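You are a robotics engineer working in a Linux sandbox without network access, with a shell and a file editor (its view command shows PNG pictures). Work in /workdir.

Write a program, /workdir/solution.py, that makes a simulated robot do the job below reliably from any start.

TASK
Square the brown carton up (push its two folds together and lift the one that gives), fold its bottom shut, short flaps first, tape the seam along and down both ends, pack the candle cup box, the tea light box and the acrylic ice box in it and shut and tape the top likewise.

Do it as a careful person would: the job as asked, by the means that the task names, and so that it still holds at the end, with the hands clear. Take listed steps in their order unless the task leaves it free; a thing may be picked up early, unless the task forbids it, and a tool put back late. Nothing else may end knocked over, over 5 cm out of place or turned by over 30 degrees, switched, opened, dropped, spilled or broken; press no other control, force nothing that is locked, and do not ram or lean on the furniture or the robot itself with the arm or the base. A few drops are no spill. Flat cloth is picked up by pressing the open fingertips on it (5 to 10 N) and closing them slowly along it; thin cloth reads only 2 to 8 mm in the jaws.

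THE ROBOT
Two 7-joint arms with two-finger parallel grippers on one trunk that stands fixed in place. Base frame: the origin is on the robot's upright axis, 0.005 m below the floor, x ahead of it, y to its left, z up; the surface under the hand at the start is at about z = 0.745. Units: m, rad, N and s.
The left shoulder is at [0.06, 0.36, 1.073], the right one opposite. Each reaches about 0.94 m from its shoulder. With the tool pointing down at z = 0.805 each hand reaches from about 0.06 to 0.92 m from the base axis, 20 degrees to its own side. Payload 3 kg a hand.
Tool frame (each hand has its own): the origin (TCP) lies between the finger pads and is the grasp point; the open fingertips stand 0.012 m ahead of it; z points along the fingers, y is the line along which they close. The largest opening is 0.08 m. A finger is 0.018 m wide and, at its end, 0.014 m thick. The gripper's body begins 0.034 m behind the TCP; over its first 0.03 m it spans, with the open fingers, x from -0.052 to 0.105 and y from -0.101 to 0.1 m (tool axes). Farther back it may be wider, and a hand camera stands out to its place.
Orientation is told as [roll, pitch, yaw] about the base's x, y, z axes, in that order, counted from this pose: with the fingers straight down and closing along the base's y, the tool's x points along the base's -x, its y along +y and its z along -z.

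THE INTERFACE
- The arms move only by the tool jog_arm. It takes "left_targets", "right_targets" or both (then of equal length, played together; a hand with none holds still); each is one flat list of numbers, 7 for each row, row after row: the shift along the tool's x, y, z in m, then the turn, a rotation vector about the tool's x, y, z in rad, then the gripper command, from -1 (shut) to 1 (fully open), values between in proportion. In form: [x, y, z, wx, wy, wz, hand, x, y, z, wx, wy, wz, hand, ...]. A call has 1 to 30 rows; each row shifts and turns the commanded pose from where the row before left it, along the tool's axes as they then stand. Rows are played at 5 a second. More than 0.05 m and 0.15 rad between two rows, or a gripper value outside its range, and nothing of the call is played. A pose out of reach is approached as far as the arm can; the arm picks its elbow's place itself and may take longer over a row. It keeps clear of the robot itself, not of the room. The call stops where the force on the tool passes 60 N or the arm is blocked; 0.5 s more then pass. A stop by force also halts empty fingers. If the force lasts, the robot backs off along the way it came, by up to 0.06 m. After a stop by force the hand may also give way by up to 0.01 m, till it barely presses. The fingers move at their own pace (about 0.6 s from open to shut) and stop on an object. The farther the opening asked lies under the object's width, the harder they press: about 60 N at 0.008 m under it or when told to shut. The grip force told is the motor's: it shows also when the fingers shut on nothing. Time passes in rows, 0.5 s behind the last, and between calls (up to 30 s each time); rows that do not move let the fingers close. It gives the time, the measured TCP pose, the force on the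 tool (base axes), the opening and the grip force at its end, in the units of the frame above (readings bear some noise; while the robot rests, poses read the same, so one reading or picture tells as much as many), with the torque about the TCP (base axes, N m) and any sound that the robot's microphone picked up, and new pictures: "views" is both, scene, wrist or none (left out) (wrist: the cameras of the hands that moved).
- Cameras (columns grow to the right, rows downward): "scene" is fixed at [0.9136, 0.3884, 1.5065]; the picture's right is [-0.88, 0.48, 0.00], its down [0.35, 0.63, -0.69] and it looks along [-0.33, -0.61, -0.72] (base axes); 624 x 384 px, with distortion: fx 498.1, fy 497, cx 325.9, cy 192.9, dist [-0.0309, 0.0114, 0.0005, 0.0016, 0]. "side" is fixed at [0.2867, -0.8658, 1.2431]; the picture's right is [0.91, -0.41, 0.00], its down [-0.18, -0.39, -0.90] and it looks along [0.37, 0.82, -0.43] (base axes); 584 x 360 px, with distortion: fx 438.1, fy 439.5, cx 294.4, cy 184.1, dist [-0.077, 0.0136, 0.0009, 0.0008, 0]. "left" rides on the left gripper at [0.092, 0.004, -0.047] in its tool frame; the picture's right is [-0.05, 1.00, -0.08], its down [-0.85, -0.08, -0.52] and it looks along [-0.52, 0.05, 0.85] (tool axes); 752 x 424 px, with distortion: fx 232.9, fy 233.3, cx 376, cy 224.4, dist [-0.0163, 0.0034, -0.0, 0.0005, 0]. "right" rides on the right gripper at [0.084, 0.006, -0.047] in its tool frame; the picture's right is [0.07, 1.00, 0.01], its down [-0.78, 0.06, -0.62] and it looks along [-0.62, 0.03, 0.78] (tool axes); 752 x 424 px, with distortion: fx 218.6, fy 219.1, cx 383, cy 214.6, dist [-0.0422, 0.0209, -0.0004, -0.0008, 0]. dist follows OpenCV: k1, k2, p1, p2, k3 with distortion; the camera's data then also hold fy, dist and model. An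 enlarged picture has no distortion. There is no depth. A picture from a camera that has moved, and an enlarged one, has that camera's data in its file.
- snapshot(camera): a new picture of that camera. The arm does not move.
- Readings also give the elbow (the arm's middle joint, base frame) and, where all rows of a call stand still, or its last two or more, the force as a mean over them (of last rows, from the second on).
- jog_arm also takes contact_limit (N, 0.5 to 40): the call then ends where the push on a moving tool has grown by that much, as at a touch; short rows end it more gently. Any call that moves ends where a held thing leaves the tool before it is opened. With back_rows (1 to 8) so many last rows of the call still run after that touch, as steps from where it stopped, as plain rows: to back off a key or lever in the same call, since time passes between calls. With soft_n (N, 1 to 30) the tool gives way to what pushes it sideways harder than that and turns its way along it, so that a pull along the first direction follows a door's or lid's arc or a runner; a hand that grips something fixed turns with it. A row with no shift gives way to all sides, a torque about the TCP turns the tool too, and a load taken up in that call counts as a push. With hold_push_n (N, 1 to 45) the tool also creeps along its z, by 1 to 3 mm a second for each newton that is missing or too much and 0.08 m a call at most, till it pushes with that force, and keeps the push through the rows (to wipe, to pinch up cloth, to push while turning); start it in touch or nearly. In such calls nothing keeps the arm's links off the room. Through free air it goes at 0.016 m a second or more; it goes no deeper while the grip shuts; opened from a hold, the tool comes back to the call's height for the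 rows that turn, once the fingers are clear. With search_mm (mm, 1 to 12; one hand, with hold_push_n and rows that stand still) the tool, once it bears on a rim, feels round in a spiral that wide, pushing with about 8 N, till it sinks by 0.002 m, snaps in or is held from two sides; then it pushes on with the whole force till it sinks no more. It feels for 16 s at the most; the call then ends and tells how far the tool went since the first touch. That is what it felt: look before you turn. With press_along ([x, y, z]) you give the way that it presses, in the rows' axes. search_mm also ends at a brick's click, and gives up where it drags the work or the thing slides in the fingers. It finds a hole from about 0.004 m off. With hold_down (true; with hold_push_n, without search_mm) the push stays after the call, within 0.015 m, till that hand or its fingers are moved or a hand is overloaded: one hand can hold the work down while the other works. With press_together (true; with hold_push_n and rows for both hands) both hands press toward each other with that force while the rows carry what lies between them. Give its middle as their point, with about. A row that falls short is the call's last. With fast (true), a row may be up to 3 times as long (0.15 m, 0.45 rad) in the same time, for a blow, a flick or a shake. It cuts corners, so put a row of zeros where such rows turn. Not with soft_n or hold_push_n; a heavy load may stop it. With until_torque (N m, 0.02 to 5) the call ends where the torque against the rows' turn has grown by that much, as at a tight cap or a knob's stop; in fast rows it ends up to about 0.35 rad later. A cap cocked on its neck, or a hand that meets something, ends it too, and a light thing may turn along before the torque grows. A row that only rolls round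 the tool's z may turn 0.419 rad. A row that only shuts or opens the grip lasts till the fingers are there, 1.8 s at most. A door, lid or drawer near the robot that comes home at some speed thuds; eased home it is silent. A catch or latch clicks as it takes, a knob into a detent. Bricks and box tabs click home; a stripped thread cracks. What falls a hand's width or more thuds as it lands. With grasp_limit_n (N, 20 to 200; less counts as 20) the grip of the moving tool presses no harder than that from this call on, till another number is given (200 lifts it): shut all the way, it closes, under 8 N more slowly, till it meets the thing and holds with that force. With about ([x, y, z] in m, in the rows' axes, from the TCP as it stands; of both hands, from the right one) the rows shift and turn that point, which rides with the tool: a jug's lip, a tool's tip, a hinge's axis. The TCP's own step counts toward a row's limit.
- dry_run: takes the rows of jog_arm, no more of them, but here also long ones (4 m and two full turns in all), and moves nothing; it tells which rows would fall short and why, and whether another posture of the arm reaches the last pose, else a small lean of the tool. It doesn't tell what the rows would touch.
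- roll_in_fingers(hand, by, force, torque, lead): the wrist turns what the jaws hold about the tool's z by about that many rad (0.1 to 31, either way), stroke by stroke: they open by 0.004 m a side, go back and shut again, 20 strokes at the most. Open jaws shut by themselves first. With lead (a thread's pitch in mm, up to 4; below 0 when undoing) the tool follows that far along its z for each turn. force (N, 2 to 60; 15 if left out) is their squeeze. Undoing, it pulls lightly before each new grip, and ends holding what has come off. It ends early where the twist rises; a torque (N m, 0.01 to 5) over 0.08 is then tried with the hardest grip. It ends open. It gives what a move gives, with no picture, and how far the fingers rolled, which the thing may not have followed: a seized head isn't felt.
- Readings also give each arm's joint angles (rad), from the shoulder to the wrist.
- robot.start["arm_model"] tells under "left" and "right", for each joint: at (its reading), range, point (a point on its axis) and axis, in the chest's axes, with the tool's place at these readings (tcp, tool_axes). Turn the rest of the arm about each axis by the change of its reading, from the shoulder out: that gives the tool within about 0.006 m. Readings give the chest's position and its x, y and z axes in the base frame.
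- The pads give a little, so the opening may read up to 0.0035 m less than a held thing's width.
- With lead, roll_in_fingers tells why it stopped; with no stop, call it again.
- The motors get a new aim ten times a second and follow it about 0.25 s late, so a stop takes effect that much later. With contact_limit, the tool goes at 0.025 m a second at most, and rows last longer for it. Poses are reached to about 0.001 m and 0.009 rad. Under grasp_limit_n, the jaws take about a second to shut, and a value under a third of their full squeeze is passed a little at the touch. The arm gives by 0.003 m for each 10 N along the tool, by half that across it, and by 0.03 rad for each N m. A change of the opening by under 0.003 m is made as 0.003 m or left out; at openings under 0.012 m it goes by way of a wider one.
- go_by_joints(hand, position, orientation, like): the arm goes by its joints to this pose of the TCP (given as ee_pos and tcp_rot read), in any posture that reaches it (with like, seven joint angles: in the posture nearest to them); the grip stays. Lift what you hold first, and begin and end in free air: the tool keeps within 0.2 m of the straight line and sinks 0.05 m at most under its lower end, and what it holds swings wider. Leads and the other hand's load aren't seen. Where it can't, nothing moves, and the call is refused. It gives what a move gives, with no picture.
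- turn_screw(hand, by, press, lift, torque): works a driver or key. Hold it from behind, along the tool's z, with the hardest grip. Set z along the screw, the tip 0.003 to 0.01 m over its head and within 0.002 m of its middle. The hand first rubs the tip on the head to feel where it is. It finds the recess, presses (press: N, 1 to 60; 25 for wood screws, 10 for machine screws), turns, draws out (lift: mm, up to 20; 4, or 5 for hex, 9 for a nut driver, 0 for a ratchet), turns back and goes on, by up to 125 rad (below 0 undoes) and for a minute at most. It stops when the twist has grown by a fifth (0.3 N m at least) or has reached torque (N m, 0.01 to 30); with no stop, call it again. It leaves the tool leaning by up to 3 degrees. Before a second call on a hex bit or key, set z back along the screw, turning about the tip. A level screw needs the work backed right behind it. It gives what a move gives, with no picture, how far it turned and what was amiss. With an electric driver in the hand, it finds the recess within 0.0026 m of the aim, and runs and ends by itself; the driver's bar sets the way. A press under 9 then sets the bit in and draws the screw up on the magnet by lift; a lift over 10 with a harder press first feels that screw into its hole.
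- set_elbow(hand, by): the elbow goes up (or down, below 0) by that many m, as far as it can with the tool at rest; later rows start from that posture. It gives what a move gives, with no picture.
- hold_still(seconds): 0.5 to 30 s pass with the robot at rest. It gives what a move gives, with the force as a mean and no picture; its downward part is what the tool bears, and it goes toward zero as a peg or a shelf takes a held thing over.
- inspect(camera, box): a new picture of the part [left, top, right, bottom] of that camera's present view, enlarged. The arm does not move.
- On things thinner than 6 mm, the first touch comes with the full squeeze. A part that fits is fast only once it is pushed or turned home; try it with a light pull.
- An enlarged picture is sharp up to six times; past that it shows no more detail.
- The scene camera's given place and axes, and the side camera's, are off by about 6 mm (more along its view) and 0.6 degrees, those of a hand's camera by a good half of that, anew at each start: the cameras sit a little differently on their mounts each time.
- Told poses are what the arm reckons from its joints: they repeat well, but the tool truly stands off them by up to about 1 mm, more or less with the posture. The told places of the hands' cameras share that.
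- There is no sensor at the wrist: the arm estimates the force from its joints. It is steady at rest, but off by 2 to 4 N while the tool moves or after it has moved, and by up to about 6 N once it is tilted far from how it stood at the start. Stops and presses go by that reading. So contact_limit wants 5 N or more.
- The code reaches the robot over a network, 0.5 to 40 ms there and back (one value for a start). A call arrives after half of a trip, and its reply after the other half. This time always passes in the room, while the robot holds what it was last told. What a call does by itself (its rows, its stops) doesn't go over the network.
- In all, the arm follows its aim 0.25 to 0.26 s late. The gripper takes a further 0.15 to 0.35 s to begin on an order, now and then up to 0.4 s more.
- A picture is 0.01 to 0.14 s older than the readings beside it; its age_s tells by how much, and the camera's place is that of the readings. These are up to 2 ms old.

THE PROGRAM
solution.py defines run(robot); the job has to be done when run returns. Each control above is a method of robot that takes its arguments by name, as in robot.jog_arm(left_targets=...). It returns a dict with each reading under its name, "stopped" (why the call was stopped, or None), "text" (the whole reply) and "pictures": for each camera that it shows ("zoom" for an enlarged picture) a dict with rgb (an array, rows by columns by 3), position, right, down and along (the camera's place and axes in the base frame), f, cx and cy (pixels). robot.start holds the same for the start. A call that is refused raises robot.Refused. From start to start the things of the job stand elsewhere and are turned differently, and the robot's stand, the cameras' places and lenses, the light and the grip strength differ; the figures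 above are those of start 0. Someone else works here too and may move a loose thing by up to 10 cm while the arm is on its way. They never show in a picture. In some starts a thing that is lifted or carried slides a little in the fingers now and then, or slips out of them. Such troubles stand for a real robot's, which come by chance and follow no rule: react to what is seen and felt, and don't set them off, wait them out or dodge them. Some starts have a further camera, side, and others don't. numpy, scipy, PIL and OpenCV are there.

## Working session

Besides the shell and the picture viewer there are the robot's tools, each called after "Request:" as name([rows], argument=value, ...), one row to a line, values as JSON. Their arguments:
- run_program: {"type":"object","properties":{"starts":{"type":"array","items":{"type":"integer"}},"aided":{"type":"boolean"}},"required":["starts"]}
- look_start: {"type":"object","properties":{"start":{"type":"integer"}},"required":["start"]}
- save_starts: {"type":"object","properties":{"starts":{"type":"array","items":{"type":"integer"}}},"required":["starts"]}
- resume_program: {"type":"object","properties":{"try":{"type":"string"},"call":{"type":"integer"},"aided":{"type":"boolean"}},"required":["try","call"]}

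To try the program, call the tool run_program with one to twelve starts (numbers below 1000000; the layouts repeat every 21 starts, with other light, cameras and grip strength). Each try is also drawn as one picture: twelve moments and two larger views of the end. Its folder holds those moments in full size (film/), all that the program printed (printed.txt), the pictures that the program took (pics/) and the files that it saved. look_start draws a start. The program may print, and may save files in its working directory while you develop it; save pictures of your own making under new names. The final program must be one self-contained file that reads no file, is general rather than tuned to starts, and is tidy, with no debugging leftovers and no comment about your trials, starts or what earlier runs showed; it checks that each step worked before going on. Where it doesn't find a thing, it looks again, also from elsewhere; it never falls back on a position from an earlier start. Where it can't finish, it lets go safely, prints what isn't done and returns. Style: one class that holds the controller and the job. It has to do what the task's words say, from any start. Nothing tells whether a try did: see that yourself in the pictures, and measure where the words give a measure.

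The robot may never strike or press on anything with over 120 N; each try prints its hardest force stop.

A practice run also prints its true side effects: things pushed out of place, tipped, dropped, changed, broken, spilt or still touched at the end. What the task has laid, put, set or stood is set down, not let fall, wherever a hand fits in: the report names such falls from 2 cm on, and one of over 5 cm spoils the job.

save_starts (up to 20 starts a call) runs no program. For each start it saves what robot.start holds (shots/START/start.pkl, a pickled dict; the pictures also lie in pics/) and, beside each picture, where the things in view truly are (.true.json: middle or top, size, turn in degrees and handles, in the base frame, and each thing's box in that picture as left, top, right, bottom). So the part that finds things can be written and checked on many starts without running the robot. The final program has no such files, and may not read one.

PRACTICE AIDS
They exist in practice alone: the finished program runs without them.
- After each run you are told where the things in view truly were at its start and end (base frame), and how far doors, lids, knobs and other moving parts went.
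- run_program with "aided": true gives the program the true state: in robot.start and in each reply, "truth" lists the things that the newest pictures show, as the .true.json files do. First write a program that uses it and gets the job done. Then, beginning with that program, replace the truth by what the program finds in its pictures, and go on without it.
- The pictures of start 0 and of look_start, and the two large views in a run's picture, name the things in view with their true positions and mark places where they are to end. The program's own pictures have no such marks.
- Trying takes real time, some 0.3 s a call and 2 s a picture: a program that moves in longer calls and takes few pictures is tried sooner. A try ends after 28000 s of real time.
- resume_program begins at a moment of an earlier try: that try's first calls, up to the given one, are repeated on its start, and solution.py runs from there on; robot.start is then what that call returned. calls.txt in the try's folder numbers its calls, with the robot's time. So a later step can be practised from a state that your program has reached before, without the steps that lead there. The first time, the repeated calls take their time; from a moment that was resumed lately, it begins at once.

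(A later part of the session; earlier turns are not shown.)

```bash
cd /workdir && ls && wc -l src/*.py && cat dev/mk.sh && cat src/a_head.py src/a_image.py src/a_poses.py
```

```text
__pycache__
crop.py
data
dev
mont.py
old
pics
runs
shots
show.py
solution.py
src
start0
tmp
   210 src/a_head.py
   349 src/a_image.py
   220 src/a_poses.py
   128 src/b_motion.py
   117 src/c_look.py
   146 src/d_plan.py
   177 src/e_handle.py
    75 src/f_open.py
   160 src/g_flaps.py
   121 src/h_tape.py
    60 src/j_job.py
   112 src/x_aid.py
  1875 total
#!/bin/bash
# usage: mk.sh test.py [run call]
cd /workdir; cat src/[a-w]_*.py src/x_aid.py "$1" > solution.py
if [ -n "$2" ]; then python3 -c "
import sys,zlib,base64,glob
f=glob.glob('runs/$2/**/state_$3.pkl',recursive=True)[0]
print('BASE=$3;STATE=%r'%base64.b64encode(zlib.compress(open(f,'rb').read())))" >> solution.py; else echo "BASE=0;STATE=None" >> solution.py; fi
python3 -m py_compile solution.py
"""Erects a flat carton, tapes its bottom, packs three boxes into it and tapes its top."""
import re
from contextlib import suppress
from itertools import islice, product, takewhile
from types import SimpleNamespace

import cv2
import numpy as np
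from scipy.optimize import minimize
from scipy.spatial.transform import Rotation

X, Y, UP = np.eye(3)
DOWN = np.diag([-1.0, 1.0, -1.0])
HANDS = ("left", "right")
SIDE = {"left": 1.0, "right": -1.0}
OTHER = {"left": "right", "right": "left"}
OPEN, SHUT = 1.0, -1.0
ARM, TABLE = 0.715, 0.743
REST = [0.0, -0.3, 0.0, 2.4, 0.0, 1.0, 0.0]
# Where the left hand looks round from: x, y, z, turn inward and tilt. The right hand mirrors it.
SURVEY = ((0.48, 0.2, 1.16, 0, -12), (0.72, 0.25, 1.1, 0, 0), (0.6, 0.17, 1.13, 85, -8), (0.6, 0.14, 1.13, 165, -15))

# The carton, in metres: wall lengths, hinge heights over its middle, flaps.
LENGTH, WIDTH, BOARD = 0.19, 0.135, 0.0035
LONG_HINGE, SHORT_HINGE, FLAP = 0.0503, 0.046, 0.0675
TO_FLAP_TIPS, TO_SHUT_FACE = 0.119, 0.0538
FLAT = 2.0
# Opening it: the angle between its walls, how far the hands press past the folds, and the lean of each hand.
OPENING = ((FLAT, -0.02, 10, 20), (FLAT, 0, 10, 20), (FLAT, 0.018, 10, 20), (6, 0.018, 10, 20), (15, 0.012, 10, 20),
           (30, 0.007, 10, 20), (45, 0.005, 12, 25), (60, 0.001, 25, 30), (72, 0.001, 31, 30), (83, 0.001, 31, 30))
# Pushing a flap: its fold, how far from its hinge it is touched, and the hand's lean.
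# The pads meet the flap squarely as long as they can: slanted, they slip, and the light carton slides away.
PUSHING = ((-62, 0.05, 62), (-25, 0.044, 84), (0, 0.044, 84), (15, 0.043, 74), (30, 0.043, 62), (45, 0.0385, 57),
           (60, 0.03, 57), (90, 0.027, 57), (105, 0.024, 57), (130, 0.021, 55))
# The roller's outermost places: along the seam, over the carton's middle, and the slope of the gun.
TAPE_CORNERS = ((0.14, 0.1, 10), (0.14, 0.007, 10), (-0.085, 0.062, -45), (-0.12, 0.064, -65), (-0.11, 0.005, -65))

BOXES = {
    "candle cup box": (0.115, 0.052, 0.042),
    "tea light box": (0.12, 0.042, 0.038),
    "acrylic ice box": (0.075, 0.05, 0.04),
}
# Where each goes, along the carton from its middle and over the table, and the roll and the pitch of the hand that
# sets it there: rolled, the hand dips deeper into the opening.
PACKING = {
    "candle cup box": (0.0365, 0.042, 15, 12),
    "tea light box": (-0.0365, 0.043, -15, 12),
    "acrylic ice box": (0.025, 0.0705, 0, 0),
}
# The leans along a box with which a hand may grip it.
PITCHES = (0, -22, 22)

# Colours, as Lab's a and b over its lightness.
TINTS = {"candle cup box": (0.0, 0.0), "tea light box": (-0.26, -0.14), "acrylic ice box": (0.33, -0.39),
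         "tape gun": (0.68, 0.47), "leaflet": (0.0, 0.05)}
CELL = 0.003
SETTING, SQUEEZE, ROLLING_FORCE, HANDLE = 7, 0.005, 5, 0.022

# Points over a hand's body, camera and neck in the tool frame, and over the end of a forearm from the wrist's joint.
HAND = np.array([*product((-0.045, 0.03), (-0.101, -0.05, 0, 0.05, 0.101), (-0.034, -0.07, -0.11)),
                 *product((0.074, 0.111), (-0.022, 0.022), (-0.05, -0.086)),
                 *((*rim, z) for rim in ((0.06, 0), (0, 0.06), (-0.06, 0), (0, -0.06)) for z in (-0.16, -0.2, -0.24, -0.29))])
FOREARM = np.array([*product((0.04, -0.05, -0.14), (-0.045, 0.04, 0.125), (-0.04, 0.04))])
# The edges of a fingertip in the tool frame; three places on the tape gun, from where it is gripped.
FINGERTIP = np.array([[0.0065, 0, 0.012], [-0.0065, 0, 0.012], [0.009, 0, 0.0095], [-0.009, 0, 0.0095]])
ROLL_TOP = np.array([0.074, 0.0275, 0.0245])
ROLLER = np.array([0.1807, -0.0327, 0.0])
SIDE_PLATE = np.array([0.14, -0.01, -0.029])


def require(condition, complaint):
    if not condition:
        raise RuntimeError(complaint)


def first(entry):
    return entry[0]


# ---------------------------------------------------------------------- geometry

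def length(v):
    return np.linalg.norm(v, axis=-1)


def unit(v):
    return v / length(v)[..., None]


def cos(degrees):
    return np.cos(np.radians(degrees))


def sin(degrees):
    return np.sin(np.radians(degrees))


def wrap(degrees, period=360):
    return (degrees + period / 2) % period - period / 2


def heading(degrees):
    return np.array([cos(degrees), sin(degrees), 0.0])


def bearing(v):
    return np.degrees(np.arctan2(v @ Y, v @ X))


def turn(axis, degrees):
    return Rotation.from_rotvec(np.radians(degrees) * np.asarray(axis, float)).as_matrix()


def frame(z, x):
    """The axes whose z is given and whose x lies nearest to the given one."""
    z = unit(z)
    x = unit(x - z * (x @ z))
    return np.column_stack([x, np.cross(z, x), z])


def slant(out, degrees):
    """The upright, leant toward `out`."""
    return UP * cos(degrees) + out * sin(degrees)


def lean(out, degrees):
    """A tool that points down, its wrist and its camera leant toward `out`."""
    return frame(-slant(out, degrees), slant(out, degrees + 90))


def touching(point, normal, axes):
    """The tool position at which the fingertips touch a plane at `point`."""
    tip = axes[:, 2] * 0.012
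    return point - tip + normal * (tip @ normal - min(FINGERTIP @ axes.T @ normal))


def jaws(opening):
    return float(np.clip(opening / 0.04 - 1, -1, 1))


def back_from(pose, distance):
    return (pose[0] - pose[1][:, 2] * distance, *pose[1:])


def raised(pose, height):
    return (pose[0] + UP * height, *pose[1:])


def alike(pose, other):
    return length(pose[0] - other[0]) < 0.02 and Rotation.from_matrix(pose[1].T @ other[1]).magnitude() < 0.15


# ---------------------------------------------------------------------- the arms

def shoulder(hand):
    return np.array([0.06, 0.36 * SIDE[hand], 1.073])


def wrist(hand, position, axes):
    """Where the wrist's joint stands from the shoulder."""
    flange = position - axes[:, 2] * 0.21 - shoulder(hand)
    return flange - 0.088 * unit(flange - axes[:, 2] * (flange @ axes[:, 2:]))


def middle_roll(hand, position):
    return bearing(position - shoulder(hand)) - 45 * SIDE[hand]


def roll_of(hand, position, axes):
    """By how many degrees the tool is rolled from the middle of the wrist's range."""
    return wrap(bearing(np.cross(axes[:, 1], UP) - axes[:, 0]) - middle_roll(hand, position))


def swing_and_roll(hand, position, axes, before):
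    """Splits an orientation into a tilt and a roll that stays in the wrist's range, or close to the roll before."""
    normal = np.cross(-UP, axes[:, 2])
    tilt = normal / max(np.linalg.norm(normal), 1e-9) * np.arccos(np.clip(-axes[2, 2], -1, 1))
    roll = np.radians(middle_roll(hand, position) + roll_of(hand, position, axes))
    step = wrap(roll - before, 2 * np.pi)
    return np.r_[tilt, before + step if abs(step) < 0.4 else roll]


def forearm(joint):
    """The direction of the forearm that brings the wrist's joint to its place."""
    reach = length(joint)[..., None]
    slope = np.arcsin(joint[..., 2:] / reach) - np.arccos(np.minimum((reach + 0.0476 / reach) / 0.786, 1)) - 0.21
    return unit(joint * [1, 1, 0]) * np.cos(slope) + UP * np.sin(slope)


def strain(hand, position, axes):
    """How near a pose comes to the other hand's home or to an end of the reach, the wrist's bend or its roll. 1 is the end."""
    joint = wrist(hand, position, axes)
    reach, sideways = length(joint) / ARM, unit(np.cross(UP, joint))
    bend = np.cross(forearm(joint), sideways) @ axes[:, 2] - (sideways @ axes[:, 2]) ** 2
    roll = abs(roll_of(hand, position, axes)) / (190 + 32 * axes[2, 2])
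    across = 0.73 - SIDE[hand] * (position - axes[:, 2] * 0.1) @ Y
    return np.max([across, reach, 1.24 - reach, 0.78 + 0.4 * bend, 0.7 + 0.3 * roll], axis=0)


def arm_points(hand, position, axes, grip=OPEN):
    """Points over the outside of a hand and its forearm, the twelve of the fingers first."""
    fingers = [(x, side * (0.02 * (grip + 1) + y), z) for side in (-1, 1) for x in (-0.009, 0.009)
               for y, z in ((0, 0.012), (0.014, 0.012), (0.02, -0.012))]
    joint = wrist(hand, position, axes)
    ahead = forearm(joint)
    hinge = unit(np.cross(ahead, axes[:, 2]))
    strut = (shoulder(hand) + joint)[..., None, :] + FOREARM @ np.stack([ahead, hinge, np.cross(ahead, hinge)], axis=-2)
    return np.concatenate([position[..., None, :] + np.r_[fingers, HAND] @ axes.T, strut], axis=-2)


# ---------------------------------------------------------------------- shapes
# A block is four rows: its middle and its three half edges. A line is its two ends.
BLOCK_EDGES = np.array([[np.r_[1, np.roll([end, a, b], axis)] for end in (-1, 1)]
                        for a in (-1, 1) for b in (-1, 1) for axis in range(3)])


def thing(name, middle, yaw=0.0, **more):
    return SimpleNamespace(name=name, middle=np.array(middle, float), yaw=yaw, pitch=0.0, frame=np.eye(3), **more)


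def laid(box, floor):
    """The ways in which a box may lie at its place on a floor of that height."""
    long, wide, high = BOXES[box.name]
    return [changed(box, size=size, middle=np.r_[box.middle[:2], floor + size[2] / 2])
            for size in ((long, wide, high), (long, high, wide))]


def changed(item, **changes):
    return SimpleNamespace(**{**vars(item), **changes})


def near(item, goal, distance, degrees):
    return np.linalg.norm(item.middle - goal.middle) < distance and abs(item.yaw - goal.yaw) < degrees


def carton_blocks(carton):
    """Walls and flaps. A lying carton is placed by its lowest wall, a standing one by its middle."""
    across, tube = (UP, Y) if carton.lying else (Y, UP)
    short = X * cos(carton.angle) + across * sin(carton.angle)
    end = X * sin(carton.angle) - across * cos(carton.angle)
    middle = short * WIDTH / 2 * carton.lying
    walls = [(X * LENGTH / 2, end, short * WIDTH / 2, SHORT_HINGE), (short * WIDTH / 2, across, X * LENGTH / 2, LONG_HINGE)]
    walls += [(-place, -out, along, hinge) for place, out, along, hinge in walls]
    blocks = []
    for (place, out, along, hinge), upper_fold in zip(walls, carton.folds):
        blocks.append([middle + place + out * BOARD / 2, along, tube * hinge, out * BOARD / 2])
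        for way, fold in ((tube, upper_fold), (-tube, carton.lower_fold)):
            flap, board = (way * cos(fold) - out * sin(fold)) * FLAP / 2, (out * cos(fold) + way * sin(fold)) * BOARD / 2
            blocks.append([middle + place + way * hinge + flap + board, along - unit(along) * 0.003, flap, board])
    return blocks


def ring(middle, radius):
    return [[middle + heading(angle) * radius, middle + heading(angle + 15) * radius] for angle in range(0, 360, 15)]


def edges_of(blocks):
    return np.einsum("eki,bij->bekj", BLOCK_EDGES, blocks).reshape(-1, 2, 3)


def axes_of(item):
    return item.frame @ turn(UP, item.yaw) @ turn(Y, item.pitch)


def shape(item):
    """The blocks that a thing fills and the edges by which it is known, in the base frame."""
    if item.name == "tape gun":
        blocks = [[X * -0.0515 - UP * 0.001, X * 0.063, Y * 0.0105, UP * 0.0155],
                  [ROLL_TOP - UP * 0.026, X * 0.05, Y * 0.05, UP * 0.025], [X * 0.155 - Y * 0.03, X * 0.035, Y * 0.025, UP * 0.025]]
        lines = [*edges_of(blocks[:1]), *ring(ROLL_TOP, 0.054), *ring(ROLL_TOP, 0.037)]
    elif item.name == "leaflet":
        foot, half, rise = Y * -0.096 + UP * 0.004, X * 0.21, Y * 0.144 + UP * 0.258
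        blocks = [[foot + rise / 2 + Y * 0.1, half, rise / 2, Y * 0.1]]
        lines = [[foot - half, foot + half], [foot - half, foot - half + rise], [foot + half, foot + half + rise]]
    else:
        blocks = carton_blocks(item) if item.name == "carton" else [[0 * X, *np.diag(item.size) / 2]]
        lines = edges_of(blocks)
        if item.name == "carton" and min(item.folds) >= 90:
            lid = [UP * (TO_SHUT_FACE - BOARD / 2), X * (LENGTH / 2 - 0.003), Y * (WIDTH / 2), UP * BOARD / 2]
            lines = edges_of([lid, *blocks[::3], *blocks[2::3]])
    spin = axes_of(item).T
    return np.array(blocks) @ spin + np.outer([1, 0, 0, 0], item.middle), np.array(lines) @ spin + item.middle


def bulk(item):
    """The blocks to keep out of. For the carton, one spans each pair of opposite walls with their flaps."""
    blocks, axes = shape(item)[0], axes_of(item)
    if item.name != "carton":
        return blocks
    pairs = [edges_of(blocks[np.arange(12) // 3 % 2 == long]).reshape(-1, 3) @ axes for long in (0, 1)]
    return [np.r_[[corners.min(axis=0) + corners.max(axis=0)], np.diag(np.ptp(corners, axis=0))] / 2 @ axes.T for corners in pairs]


def blocks_of(items):
    return [block for item in items if item for block in bulk(item)]


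def outline(item):
    """Points along the edges of a thing's blocks."""
    lines = edges_of(shape(item)[0])
    return np.concatenate([along_lines(lines, *sampling(lines, 0.029)), lines[::3].reshape(-1, 3)])


def between(item, goal):
    """A thing at steps along its straight way to a goal."""
    count = int(np.linalg.norm(goal.middle - item.middle) / 0.03 + abs(goal.yaw - item.yaw) / 10) + 2
    return [changed(item, middle=middle, yaw=yaw)
            for middle, yaw in zip(np.linspace(item.middle, goal.middle, count), np.linspace(item.yaw, goal.yaw, count))]


def clearance(points, blocks):
    """How far the nearest of the points stays from the blocks, below 0 inside one. Takes many sets of points at once."""
    least = np.ones(points.shape[:-2])
    for middle, *halves in blocks:
        inverse = np.linalg.inv(halves)
        beyond = (abs((points - middle) @ inverse) - 1) / length(inverse.T)
        least = np.minimum(least, beyond.max(axis=-1).min(axis=-1, initial=1.0))
    return least


def sampling(lines, spacing):
    """Spreads points over lines: for each its line and its share of the way along that."""
    counts = np.round(np.linalg.norm(lines[:, 1] - lines[:, 0], axis=1) / spacing + 0.1).astype(int)
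    return np.repeat(np.arange(len(lines)), counts), np.concatenate([(np.arange(n) + 0.5) / max(n, 1) for n in counts])


def along_lines(lines, which, share):
    return lines[which, 0] + (lines[which, 1] - lines[which, 0]) * share[:, None]


def in_sight(points, eye, blocks):
    seen = np.ones(len(points), bool)
    for middle, *halves in blocks:
< truncated lines 370-517 >
... = min(amounts + knob * np.linspace(-1, 1, 21)[:, None], key=lambda trial: cost(trial, blurred)[0])
        amounts = minimize(cost, amounts, args=(blurred,), jac=True, method="BFGS", options={"maxiter": 80}).x
    return amounts, -cost(amounts, profiles)[0] / len(profiles)


def fit(views, items, knobs, span=16):
    """Turns knobs, (owner, attribute, likely error), till the things' edges lie on the pictures'. Returns the share that do."""
    def outlines():
        return [np.concatenate(parts) for parts in zip(*map(shape, items))]

    def trace(ahead=0.0):
        points = along_lines(outlines()[1], which, share + ahead)
        return np.concatenate([project(view, points[mask]) for view, mask in zip(views, masks)])

    support = 0.0
    for blurs in ((3, 1.5), (1.2, 0.6)):
        blocks, lines = outlines()
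        which, share = sampling(lines, 0.009)
        spots = along_lines(lines, which, share)
        masks = [shows(view, project(view, spots)) & in_sight(spots, view.picture["position"], blocks) for view in views]
        owner = np.repeat(np.arange(len(views)), np.sum(masks, axis=1))
        if len(owner) < 20:
            return 0.0
        pixels = trace()
        normals = normals_of(pixels, trace(0.01))
        profiles = np.concatenate([edge_profiles(views[n], pixels[owner == n], normals[owner == n], span)
                                   for n in np.unique(owner)])
        slopes = []
        for knob in knobs:
            adjust([knob], [0.01])
            slopes.append(((trace() - pixels) * normals).sum(axis=1) * 100)
            adjust([knob], [-0.01])
        amounts, support = best_amounts(profiles, np.column_stack(slopes), span, blurs)
        adjust(knobs, amounts)
    return support


def knobs_of(item, height=0.0):
    knobs = [(item, "middle", X * 0.008), (item, "middle", Y * 0.008), (item, "middle", UP * height), (item, "yaw", 5.0)]
    if item.name == "carton" and item.angle != FLAT:
        knobs += [(item, "angle", 6.0)] + [(item, "folds", flap * 10) for flap in np.eye(4)[item.folds < 85] if not item.lying]
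    return knobs


def locate(views, item, within, yaws, tries=4, height=0.0):
    """Moves a thing to the place that the pictures bear out best. Returns the share of its edges that show there."""
    found = []
    for score, middle, yaw in islice(candidates(views, item, within, yaws), tries):
        trial = changed(item, middle=middle, yaw=yaw)
        support = fit(views, [trial], knobs_of(trial, height))
        found.append((score + 2 * support, support, trial))
    _, support, trial = max(found, key=lambda entry: entry[0], default=(0, 0.0, item))
    vars(item).update(vars(trial))
    return support


def table_edges(views, height, inside):
    """Up to four square-set lines, (outward normal, offset), that show clearly round the points known to be on the table."""
    grid = level_grid(np.r_[inside.mean(axis=0)[:2], height], 230)
    edges = level_maps(views, grid, contrast=5.0)[0]
    points, edges = grid[abs(edges) > 0.15], edges[abs(edges) > 0.15]
    lines = []
    for angle in np.arange(0, 360, 0.5):
        normal, least = heading(angle), (inside @ heading(angle)).max()
        cells = ((points @ normal - least) / CELL + 1).clip(0, 150).astype(int)
        votes = np.bincount(cells, (edges * np.exp(-2j * np.radians(angle))).real.clip(0) ** 2, 151)[1:-1]
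        votes = np.convolve(votes, [-1, -1, 0, 1, 2, 1, 0, -1, -1], "same")
        lines.append((votes.max(), normal, least + (votes.argmax() + 0.5) * CELL))
    best = max((lines[start::180] for start in range(180)), key=lambda four: sum(map(first, four)))
    return [(normal, offset) for votes, normal, offset in best if votes > 100]


def short_of_wall(leaflet, edges):
    """A line, (normal, offset), that keeps the hands off the wall behind the leaflet."""
    back = heading(leaflet.yaw + 90)
    lines = [(-normal, 0.64 - offset) for normal, offset in edges if normal @ back < -0.8]
    return lines[0] if lines else (back, leaflet.middle @ back)


# ---------------------------------------------------------------------- poses of the hands

def opening(carton, angle, press, prop_lean, lift_lean):
    """Both hands at the folds of the lying carton: one props the fold on the table, the other lifts the one that gives."""
    along, edge = heading(carton.yaw), FINGERTIP[3]
    prop, lifter = HANDS if along[1] < 0 else HANDS[::-1]
    low = carton.middle - along * LENGTH / 2
    high = carton.middle + along * LENGTH / 2 + slant(along, 90 - angle) * WIDTH
    prop_axes, lift_axes = lean(-along, prop_lean), lean(along, lift_lean)
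    height = 0.0155 * sin(prop_lean) + 0.0025 * cos(prop_lean) + 0.0004 - BOARD
    steep = angle > 50
    inward = press / 2 + steep * (height * cos(angle) - BOARD) / sin(angle)
    return {prop: (low + UP * height + along * inward - prop_axes @ edge, prop_axes, jaws(0.04)),
            lifter: (high - unit(high - low) * press / 2 + steep * (UP * 0.003 - along * 0.002) - lift_axes @ edge, lift_axes, jaws(0.04))}


def raising(carton, away=0.0):
    """The ways, (hand, pose), to take the bottom flap of the lying carton's uppermost wall, or to stand `away` from it."""
    along, bottom = heading(carton.yaw), heading(carton.yaw - 90)
    hinge = carton.middle + slant(along, 90 - carton.angle) * WIDTH + bottom * (LONG_HINGE + away)
    return [(hand, (*on_flap(hinge - slant(bottom, 45) * 0.014, bottom, along * along[1] * SIDE[hand], 45), OPEN))
            for hand in HANDS]


def sides(carton, long):
    """The outward direction of the long or the short wall that faces each hand."""
    out = heading(carton.yaw + 90 + (0 if long else carton.angle))
    toward = out if long else heading(carton.yaw)
    return {hand: out * np.copysign(SIDE[hand], (out @ toward) * toward[1] * SIDE[hand]) for hand in HANDS}


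def hinge_of(carton, out):
    """The middle of the upper hinge of the wall that faces `out`."""
    along, across = heading(carton.yaw), heading(carton.yaw + carton.angle)
    if abs(out @ along) < 0.1:
        return carton.middle + across * np.sign(out @ across) * WIDTH / 2 + UP * LONG_HINGE
    return carton.middle + along * np.sign(out @ along) * LENGTH / 2 + UP * SHORT_HINGE


def held_flaps(carton, long):
    """For each hand its flap: the hinge, the outward direction and the side of the hand's camera."""
    return {hand: (hinge_of(carton, out), out, np.cross(UP, out) * SIDE[hand]) for hand, out in sides(carton, long).items()}


def on_flap(hinge, out, camera, splay, tilt=None):
    """A hand that holds a flap which is splayed outward by so many degrees."""
    return hinge + slant(out, splay) * 0.05, frame(-slant(out, splay if tilt is None else tilt), camera)


def bending(flaps, splay, lift):
    return {hand: raised(on_flap(*flap, splay), lift) for hand, flap in flaps.items()}


def flap_index(carton, out):
    return int(np.argmax([heading(carton.yaw + side + wall) @ out for side in (-90, 90) for wall in (carton.angle, 180)]))


def near_flap(carton):
    """The outward direction of the open flap that faces the robot, or else the left."""
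    outs = [out for long in (False, True) for out in sides(carton, long).values()]
    return min(outs, key=lambda out: out @ [1, -0.5, 0] + (carton.folds[flap_index(carton, out)] > 20))


def far_side(carton):
    """The outward direction of the long wall that faces away from the robot."""
    return heading(wrap(carton.yaw + 90, 180))


def swivelling(carton, goal, by):
    """The carton's near flap at steps along a turn and a slide to a goal."""
    out, flaps = near_flap(carton), []
    for step in between(carton, changed(carton, middle=goal, yaw=carton.yaw + by)):
        turned = turn(UP, step.yaw - carton.yaw) @ out
        flaps.append((hinge_of(step, turned), turned, np.cross(turned, UP)))
    return flaps


def on_face(carton, out, fold, radius, axes):
    """A hand whose fingertips touch the outside of a flap that is folded inward by so many degrees."""
    normal = slant(out, 90 - fold)
    return touching(hinge_of(carton, out) + slant(out, -fold) * radius + normal * BOARD, normal, axes), axes, jaws(0.07)


def pushing(carton, outs, fold, away=0.0):
    """Hands that push their flaps in from the side, or stand `away` from them."""
    folds, radii, leans = np.transpose(PUSHING)
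    return {hand: back_from(on_face(carton, out, fold, np.interp(fold, folds, radii), lean(out, np.interp(fold, folds, leans))), away)
            for hand, out in outs.items()}


def pressing(carton, out, camera):
    """The poses through which a hand presses a half folded long flap home from above."""
    return [on_face(carton, out, fold, 0.046, frame(-slant(out, 18), camera)) for fold in (35, 58, 70, 84, 100)]


def trapping(carton, fold, height):
    """The left hand on the side edge of the far long flap; the right one's open fingertips so high over both short flaps."""
    out, side = far_side(carton), np.cross(UP, far_side(carton))
    flap = slant(out, -fold)
    return {"left": (hinge_of(carton, out) + flap * 0.053 + side * (LENGTH / 2 - 0.013), frame(-side - flap * 0.15, -flap)),
            "right": (carton.middle - out * 0.03 + UP * (SHORT_HINGE + BOARD + 0.012 + height), frame(-UP, -out), OPEN)}


def clasping(carton, lift, turned, squeeze):
    """Both hands with their fingertips on the long walls of the carton, which is lifted and turned end over end."""
    outs, poses = sides(carton, True), {}
    for hand, out in outs.items():
        axes = turn(outs["left"], turned) @ lean(out, 77 + 26 * turned / 180)
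        spot = carton.middle + UP * (lift - 0.009) + out * (WIDTH / 2 + BOARD - squeeze)
        poses[hand] = touching(spot, out, axes), axes, OPEN
    return poses


def shifting(carton):
    """The hands that take a standing carton along: one at an open flap if there is one, or else both at its walls."""
    if min(carton.folds) < 20:
        return {"left": on_flap(*swivelling(carton, carton.middle, 0)[0], 20)}
    return clasping(carton, 0.02, 2 * carton.lower_fold, -0.03)


def seam(carton):
    """The direction of the seam, away from the robot."""
    return heading(wrap(carton.yaw, 180))


def rolling(carton, along, up, slope):
    """The tape gun with its roller at a place of the carton's section along the seam."""
    ahead = seam(carton)
    axes = frame(np.cross(ahead, UP), -slant(ahead, slope))
    return changed(thing("tape gun", carton.middle + ahead * along + UP * up - axes @ ROLLER), frame=axes)


def grips(item, pitches):
    """The ways, (hand, pose), to grip the tape gun by its handle or a box across its width."""
    along = heading(item.yaw)
    if item.name == "tape gun":
        return [("right", (item.middle + UP * 0.001, frame(-UP, -along), jaws(0.055)))]
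    _, width, height = item.size
    poses = [(item.middle + UP * (height / 2 - 0.015) + slant(way, pitch) * 0.012, frame(-slant(way, pitch), -way),
              jaws(width + 0.016)) for way in (along, -along) for pitch in pitches]
    return [(hand, pose) for pose in poses for hand in HANDS]


def on_roll(gun, short, tilt, gap):
    """The way to set the edge of the right hand's far pad on the gun's roll, so far short of its middle."""
    roll = gun.middle + axes_of(gun) @ ROLL_TOP
    out = unit((roll - shoulder("right")) * [1, 1, 0])
    axes = frame(-slant(out, -tilt), np.cross(out, UP))
    return "right", (roll - out * short - axes @ [0, -gap / 2, 0.012], axes, jaws(gap))


def presses(item):
    """The ways, (hand, pose), to set fingertips on a thing's top. On the tape gun they reach as far as they can."""
    if item.name == "tape gun":
        ways = [on_roll(item, short, tilt, 0.05) for short in (0.022, 0.028, 0.034, 0.04) for tilt in (33, 38)]
        return [min(ways, key=lambda way: max(strain("right", *way[1][:2]), 0.992))]
    if item.name == "carton":
        spot, yaws, grip = item.middle + heading(item.yaw) * LENGTH / 2 + UP * 0.008, range(0, 360, 45), OPEN
    else:
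        spot, yaws, grip = item.middle + UP * item.size[2] / 2, (90, 270), jaws(item.size[0] - 0.045)
    return [(hand, (spot + UP * 0.012, frame(-UP, heading(item.yaw + yaw)), grip)) for yaw in yaws for hand in HANDS]


def tows(item):
    """The ways, (hand, pose), to grip the tape gun from afar: by its handle's end, or between its roll and the boss on its hub."""
    if item.name != "tape gun":
        return []
    back = -heading(item.yaw)
    ways = [("right", (item.middle + back * 0.095 + UP * 0.001, lean(back, tilt), jaws(0.055))) for tilt in (0, 12, 24, 32)]
    return ways + [on_roll(item, 0.0535 - 0.08 * cos(tilt), tilt, 0.08) for tilt in (14, 23)]


def carried(pose, item, goal):
    """Where a hand's pose on a thing comes to when the thing is brought to a goal."""
    spin = axes_of(goal) @ axes_of(item).T
    return (goal.middle + spin @ (pose[0] - item.middle), spin @ pose[1], *pose[2:])


def room(hand, pose, blocks):
    """How much a pose has to spare, in the arm's reach and round the hand."""
    return np.minimum(ARM * (1 - strain(hand, *pose[:2])), clearance(arm_points(hand, *pose), blocks))


def toil(hand, pose, blocks):
    """Ranks poses: by their strain, unless they lack reach or room."""
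    effort = max(strain(hand, *pose[:2]), 0.88)
    return effort ** 8 + 1000 * max(effort - 0.985, 0) - 200 * min(room(hand, pose, blocks), 0.005)


def most_room(ways, shifts, blocks):
    """The room that the best of the ways has, for each shift of these."""
    return np.max([room(hand, (pose[0] + shifts, *pose[1:]), blocks) for hand, pose in ways], axis=0)


def reach_to_spare(stages, shifts):
    """How much reach the arms have to spare through all stages, for each shift of these."""
    return ARM * (1 - np.max([strain(hand, pose[0] + shifts, pose[1]) for stage in stages for hand, pose in stage.items()], axis=0))


def taken_up(stages, items):
    """Points, about a centimetre apart, over the hands at all stages and over the things."""
    points = np.concatenate([arm_points(hand, *pose) for stage in stages for hand, pose in stage.items()] + [*map(outline, items)])
    return points[np.unique(np.round(points / 0.01), axis=0, return_index=True)[1]]


def leaving_room(options, count):
    """Of the options, (effort, thing at a place), the one that is easiest together with so many more apart from it."""
    options = sorted(options, key=first)[::len(options) // 700 + 1]
    efforts, rims = np.array([effort for effort, _ in options]), np.array([outline(item) for _, item in options])
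    apart = free = np.array([clearance(rims, blocks_of([item])) > 0.042 for _, item in options])
    total = 1.01 * efforts
    for _ in range(count):
        further = np.where(free, efforts, 9)
        total, free = total + further.min(axis=1), free & apart[further.argmin(axis=1)]
    return options[total.argmin()][1]


def risk(*margins):
    """Grows steeply as any of the margins shrinks, and passes 1 before one is used up."""
    return sum(np.exp(-margin / 0.012) for margin in margins)
```

```bash
cd /workdir && cat src/b_motion.py src/c_look.py
```

```text
class CartonJob:
    """Drives the two arms through the whole job."""

    def __init__(self, robot):
        self.robot = robot
        self.reading = robot.start
        self.aim = {hand: self.pose(hand) for hand in HANDS}
        self.grip = {hand: OPEN for hand in HANDS}
        self.wound = {hand: 0.0 for hand in HANDS}
        self.mounts = {hand: SimpleNamespace(error=np.zeros(6)) for hand in HANDS}
        self.table, self.table_edges = TABLE, []
        self.carton = self.gun = self.leaflet = None
        self.boxes = []
        self.work = self.gun_home = self.load = self.roller = None
        self.holding_down = self.squared = False

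    # ------------------------------------------------------------------ moving

    def pose(self, hand):
        axes = Rotation.from_euler("xyz", self.reading[hand + "_tcp_rot"]).as_matrix() @ DOWN
        return np.array(self.reading[hand + "_ee_pos"]), axes

    def force(self, hand):
        return np.array(self.reading[hand + "_ft_force"])

    def gap(self, hand):
        return self.reading[hand + "_finger_gap"]

    def rows(self, goals, speed, spin):
        """Divides the ways through the goals, (position, axes, grip) for each hand, into rows."""
        now = {hand: (*self.aim[hand], self.grip[hand]) for hand in goals}
        rows = {hand: [] for hand in goals}
        for stage in zip(*goals.values()):
            legs, count = {}, 1
            for hand, goal in zip(goals, stage):
                start = now[hand]
                goal = tuple(goal) + (None,) * (3 - len(goal))
                end = now[hand] = tuple(a if b is None else b for a, b in zip(start, goal))
                first = swing_and_roll(hand, *start[:2], self.wound[hand])
                last = swing_and_roll(hand, *end[:2], first[3])
                self.wound[hand] = last[3]
                angle = np.linalg.norm((last - first)[:3]) + abs(last[3] - first[3])
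                count = max(count, int(np.ceil(max(np.linalg.norm(end[0] - start[0]) / speed, angle / spin) / 0.2)))
                legs[hand] = start[0], end[0], first, last, end[2]
            for hand, (here, there, first, last, grip) in legs.items():
                for share in np.arange(1, count + 1) / count:
                    angles = first + (last - first) * share
                    axes = Rotation.from_rotvec(angles[:3]) * Rotation.from_rotvec(UP * angles[3])
                    rows[hand].append((here + (there - here) * share, axes.as_matrix() @ DOWN, grip))
        return rows

    def targets(self, hand, rows):
        position, axes = self.aim[hand]
        numbers = []
        for there, to_axes, grip in rows:
            numbers += [*axes.T @ (there - position), *Rotation.from_matrix(axes.T @ to_axes).as_rotvec(), grip]
            position, axes = there, to_axes
        return [float(number) for number in numbers]

    def follow(self, goals, speed=0.22, spin=0.7, **options):
        """Moves the hands through their goals. Returns False where a touch ended the move."""
        rows = self.rows(goals, speed, spin)
        while all(rows.values()):
            targets = {hand + "_targets": self.targets(hand, rows[hand][:30]) for hand in rows}
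            self.reading = self.robot.jog_arm(**targets, **options)
            stopped, short = self.reading["stopped"], re.search(r"out of reach.*?row (\d+)", self.reading["text"])
            played = int(short[1]) if short else 30
            wanted, rows = {hand: rows[hand][:played][-1] for hand in rows}, {hand: rows[hand][played:] for hand in rows}
            for hand, row in wanted.items():
                self.aim[hand], self.grip[hand] = self.pose(hand) if stopped or short else row[:2], row[2]
            if stopped and "contact_limit" in options:
                return False
            require(not stopped, stopped)
            if short:
                require(all(alike(row, self.aim[hand]) for hand, row in wanted.items()), "a pose was out of reach")
                rows = self.rows(rows, 0.22, 0.7)
        return True

    def move(self, *stages, **options):
        """Moves the hands together through stages, each a goal for every hand."""
        return self.follow({hand: [stage[hand] for stage in stages] for hand in stages[0]}, **options)

    def shift(self, hands, by, **options):
        return self.move({hand: (self.aim[hand][0] + by,) for hand in hands}, **options)

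    def withdraw(self, hands, distance, speed=0.1):
        self.move({hand: back_from(self.aim[hand], distance) for hand in hands}, speed=speed)

    def settle(self, hands=HANDS, grip=None, **options):
        """Lets the hands rest, so that their forces read true, and sets their fingers."""
        self.follow({hand: [(None, None, grip)] * 3 for hand in hands}, **options)

    def wait(self, seconds):
        self.reading = self.robot.hold_still(seconds=seconds)

    def above(self, hand, position, axes):
        """A place over all things on the table, as nearly above a pose as the arm reaches."""
        position = np.r_[position[:2], max(position[2], self.table + 0.32)]
        while np.linalg.norm(wrist(hand, position, axes)) > 0.97 * ARM:
            position = position + unit((shoulder(hand) - position) * [1, 1, 0]) * 0.005
        return position

    def travel(self, goals):
        """Goes up, over and down to goals in free air. What the hands then lack is made up in the next move."""
        ways = {hand: [(self.above(hand, *self.aim[hand]),), (self.above(hand, *goal[:2]), *goal[1:]), goal, goal]
                for hand, goal in goals.items()}
        there = all(length(goal[0] - self.aim[hand][0]) < 0.005 for hand, goal in goals.items())
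        self.follow({hand: way[2 * there:] for hand, way in ways.items()})
        self.aim.update({hand: self.pose(hand) for hand in goals})

    def home(self, *hands):
        """Brings hands aside, and unwinds an arm whose shoulder has twisted on the way."""
        goals = {hand: (np.array([0.45, 0.56 * SIDE[hand] - 0.04, self.table + 0.33]), DOWN) for hand in hands}
        try:
            if not all(alike(self.aim[hand], goals[hand]) for hand in hands):
                self.travel(goals)
        except RuntimeError as trouble:
            require(all(self.aim[hand][0][2] > self.table + 0.25 for hand in hands), trouble)
        for hand, goal in goals.items():
            if abs(self.reading[hand + "_joint angles"][2]) > 0.6 or not alike(self.aim[hand], goal):
                with suppress(self.robot.Refused):
                    self.reading = self.robot.go_by_joints(hand=hand, position=goal[0].tolist(), orientation=[0, 0, 0], like=REST)
                self.aim[hand] = self.pose(hand)

    def make_way(self, hand):
        if not self.holding_down:
            self.home(OTHER[hand])

    # ------------------------------------------------------------------ looking

    def look(self, hands=HANDS):
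        self.settle(hands, views="wrist")
        return [view_of(self.reading["pictures"][hand], self.mounts[hand]) for hand in hands]

    def look_round(self, offset):
        views = []
        for x, y, z, inward, tilt in SURVEY:
            self.move({hand: (offset + [x, y * SIDE[hand], z], lean(-heading(-inward * SIDE[hand]), tilt), OPEN)
                       for hand in HANDS})
            views += self.look()
        self.home(*HANDS)
        return views

    def spot(self, views, item, within, yaws, height=0.0):
        """A thing as the views bear it out best, and the share of its edges that show. A box may lie on either face,
        on the table or on the flat carton; a carton that is not yet squared may stand at any angle."""
        trials = laid(item, self.table) if item.name in BOXES else [changed(item)]
        if item.name in BOXES and not height and self.carton.lying:
            trials += laid(item, self.table + 3 * BOARD)
        if item.name == "carton" and item.angle != FLAT and not self.squared:
            trials += [changed(item, angle=float(angle)) for angle in range(3, 60 if item.lying else 115, 13)]
        found = [(locate(views, trial, within, yaws, height=height), trial) for trial in trials]
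        return max(found, key=lambda entry: entry[0] + 0.04 * (entry is found[0]))[::-1]

    def make_out(self, views):
        """Finds the things of the job anywhere ahead. Returns the names of those that do not show."""
        middle, self.table = np.array([0.65, -0.05, 0.0]), TABLE
        found = [self.spot(views, thing(name, middle), 0.55, np.arange(0, 180, 6), 0.012) for name in BOXES]
        self.table = np.median([box.middle[2] - box.size[2] / 2 for box, _ in found])
        flat = thing("carton", middle + UP * (self.table + BOARD), lying=True, angle=FLAT, folds=np.zeros(4), lower_fold=0)
        found += [self.spot(views, item, 0.6, np.arange(-180, 180, 3))
                  for item in (thing("tape gun", middle + UP * (self.table + 0.029)), flat)]
        *self.boxes, self.gun, self.carton = map(first, found)
        return [item.name for item, support in found if support < 0.27]

    def survey(self):
        """Finds the things, the table's height and edges, and how the hands' cameras truly sit."""
        for offset in (Y * -0.06, X * 0.03 - Y * 0.15):
            views = self.look_round(offset)
            missing = self.make_out(views)
            if not missing:
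                break
        require(not missing, "not to be seen: " + ", ".join(missing))
        things = [*self.boxes, self.gun, self.carton]
        rise = self.touch_table(things) - self.table
        self.table += rise
        for item in things:
            item.middle[2] = self.table + item.size[2] / 2 if item.name in BOXES else item.middle[2] + rise
        errors = [(mount, "error", step) for mount in self.mounts.values() for step in np.diag([0.003] * 3 + [0.006] * 3)]
        fit(views, things, errors + [knob for item in things for knob in knobs_of(item)])
        self.leaflet = thing("leaflet", [0.8, -0.05, self.table])
        if locate(views, self.leaflet, 0.5, np.arange(-180, 20, 2), tries=10) < 0.45:
            self.leaflet = None
        self.table_edges = table_edges(views, self.table, np.array([item.middle for item in [*things, self.leaflet] if item]))
        if self.leaflet:
            self.table_edges.append(short_of_wall(self.leaflet, self.table_edges))
        self.gun_home = changed(self.gun)

    def touch_table(self, things):
        """Feels for the table's height at a bare spot among the things."""
        blocks = blocks_of(things)
        spots = np.random.default_rng(0).dirichlet([0.5] * len(things), 300) @ [item.middle for item in things]
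        spots[:, 2] = self.table + 0.012
        ways = [(hand, spot, lean(heading(yaw), 0)) for spot in spots for hand in HANDS for yaw in (135, 180, 225)]
        hand, spot, axes = max(ways, key=lambda way: min(clearance(arm_points(*way, SHUT), blocks), 0.03,
                                                         0.97 - strain(*way)) - 0.03 * way[1][0])
        self.travel({hand: (spot + UP * 0.025, axes, jaws(0.014))})
        require(not self.move({hand: (spot - UP * 0.02,)}, speed=0.012, contact_limit=6), "the table is not where it seems")
        height = self.pose(hand)[0][2] - 0.0123
        self.home(hand)
        return height

    def vantage(self, hand, target, swing):
        """A pose from which a hand's camera has a clear view of a place."""
        out = heading(bearing(shoulder(hand) - target) - swing * SIDE[hand])
        for away in (0.2, 0.14, 0.08, 0.02):
            pose = np.r_[(target + out * away)[:2], self.table + 0.33], lean(out, 150 * away - 15), OPEN
            if pose[0][0] > 0.3 and strain(hand, *pose[:2]) < 0.97:
                break
        return pose

    def find(self, item):
        """Looks where a thing is now, from a second place if need be. Returns the views that show it."""
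        hands = sorted(HANDS, key=lambda hand: np.linalg.norm(shoulder(hand) - item.middle))
        if item is not self.carton or item.lying:
            hands.pop()
            self.make_way(*hands)
        for swing, within in ((15, 0.22), (45, 0.3)):
            self.travel({hand: self.vantage(hand, item.middle, swing) for hand in hands})
            views = self.look(hands)
            seen, support = self.spot(views, item, within, item.yaw + np.arange(-90, 90, 3))
            self.log("found", seen, support)
            if support > (0.35 if item is self.carton else 0.5) - 0.08 * near(seen, item, 0.03, 10):
                vars(item).update(vars(seen))
                return views
        raise RuntimeError("the %s is not to be seen" % item.name)

    def approach(self, item, goals):
        """Travels to poses close by a thing, and makes sure that it has not been moved meanwhile."""
        self.travel(goals)
        views, there, elsewhere = self.look(list(goals)), changed(item), changed(item)
        support = fit(views, [there], knobs_of(there))
        gain = locate(views, elsewhere, 0.12, item.yaw + np.arange(-30, 31, 3)) - support
        seen = elsewhere if gain > 0.12 else there
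        self.log("approach", item, there, elsewhere, gain, support)
        require(near(seen, item, 0.008 if support > 0.33 else 0.02, 6), "the %s has been moved" % item.name)

    def find_carton(self):
        """Looks at the standing carton, and at how far each of its upper flaps is folded."""
        views = self.find(self.carton)
        for index in (1, 3, 0, 2):
            self.carton.folds[index] = seen_fold(views, self.carton, index)
        fit(views, [self.carton], knobs_of(self.carton))
        self.log("carton", views)
```

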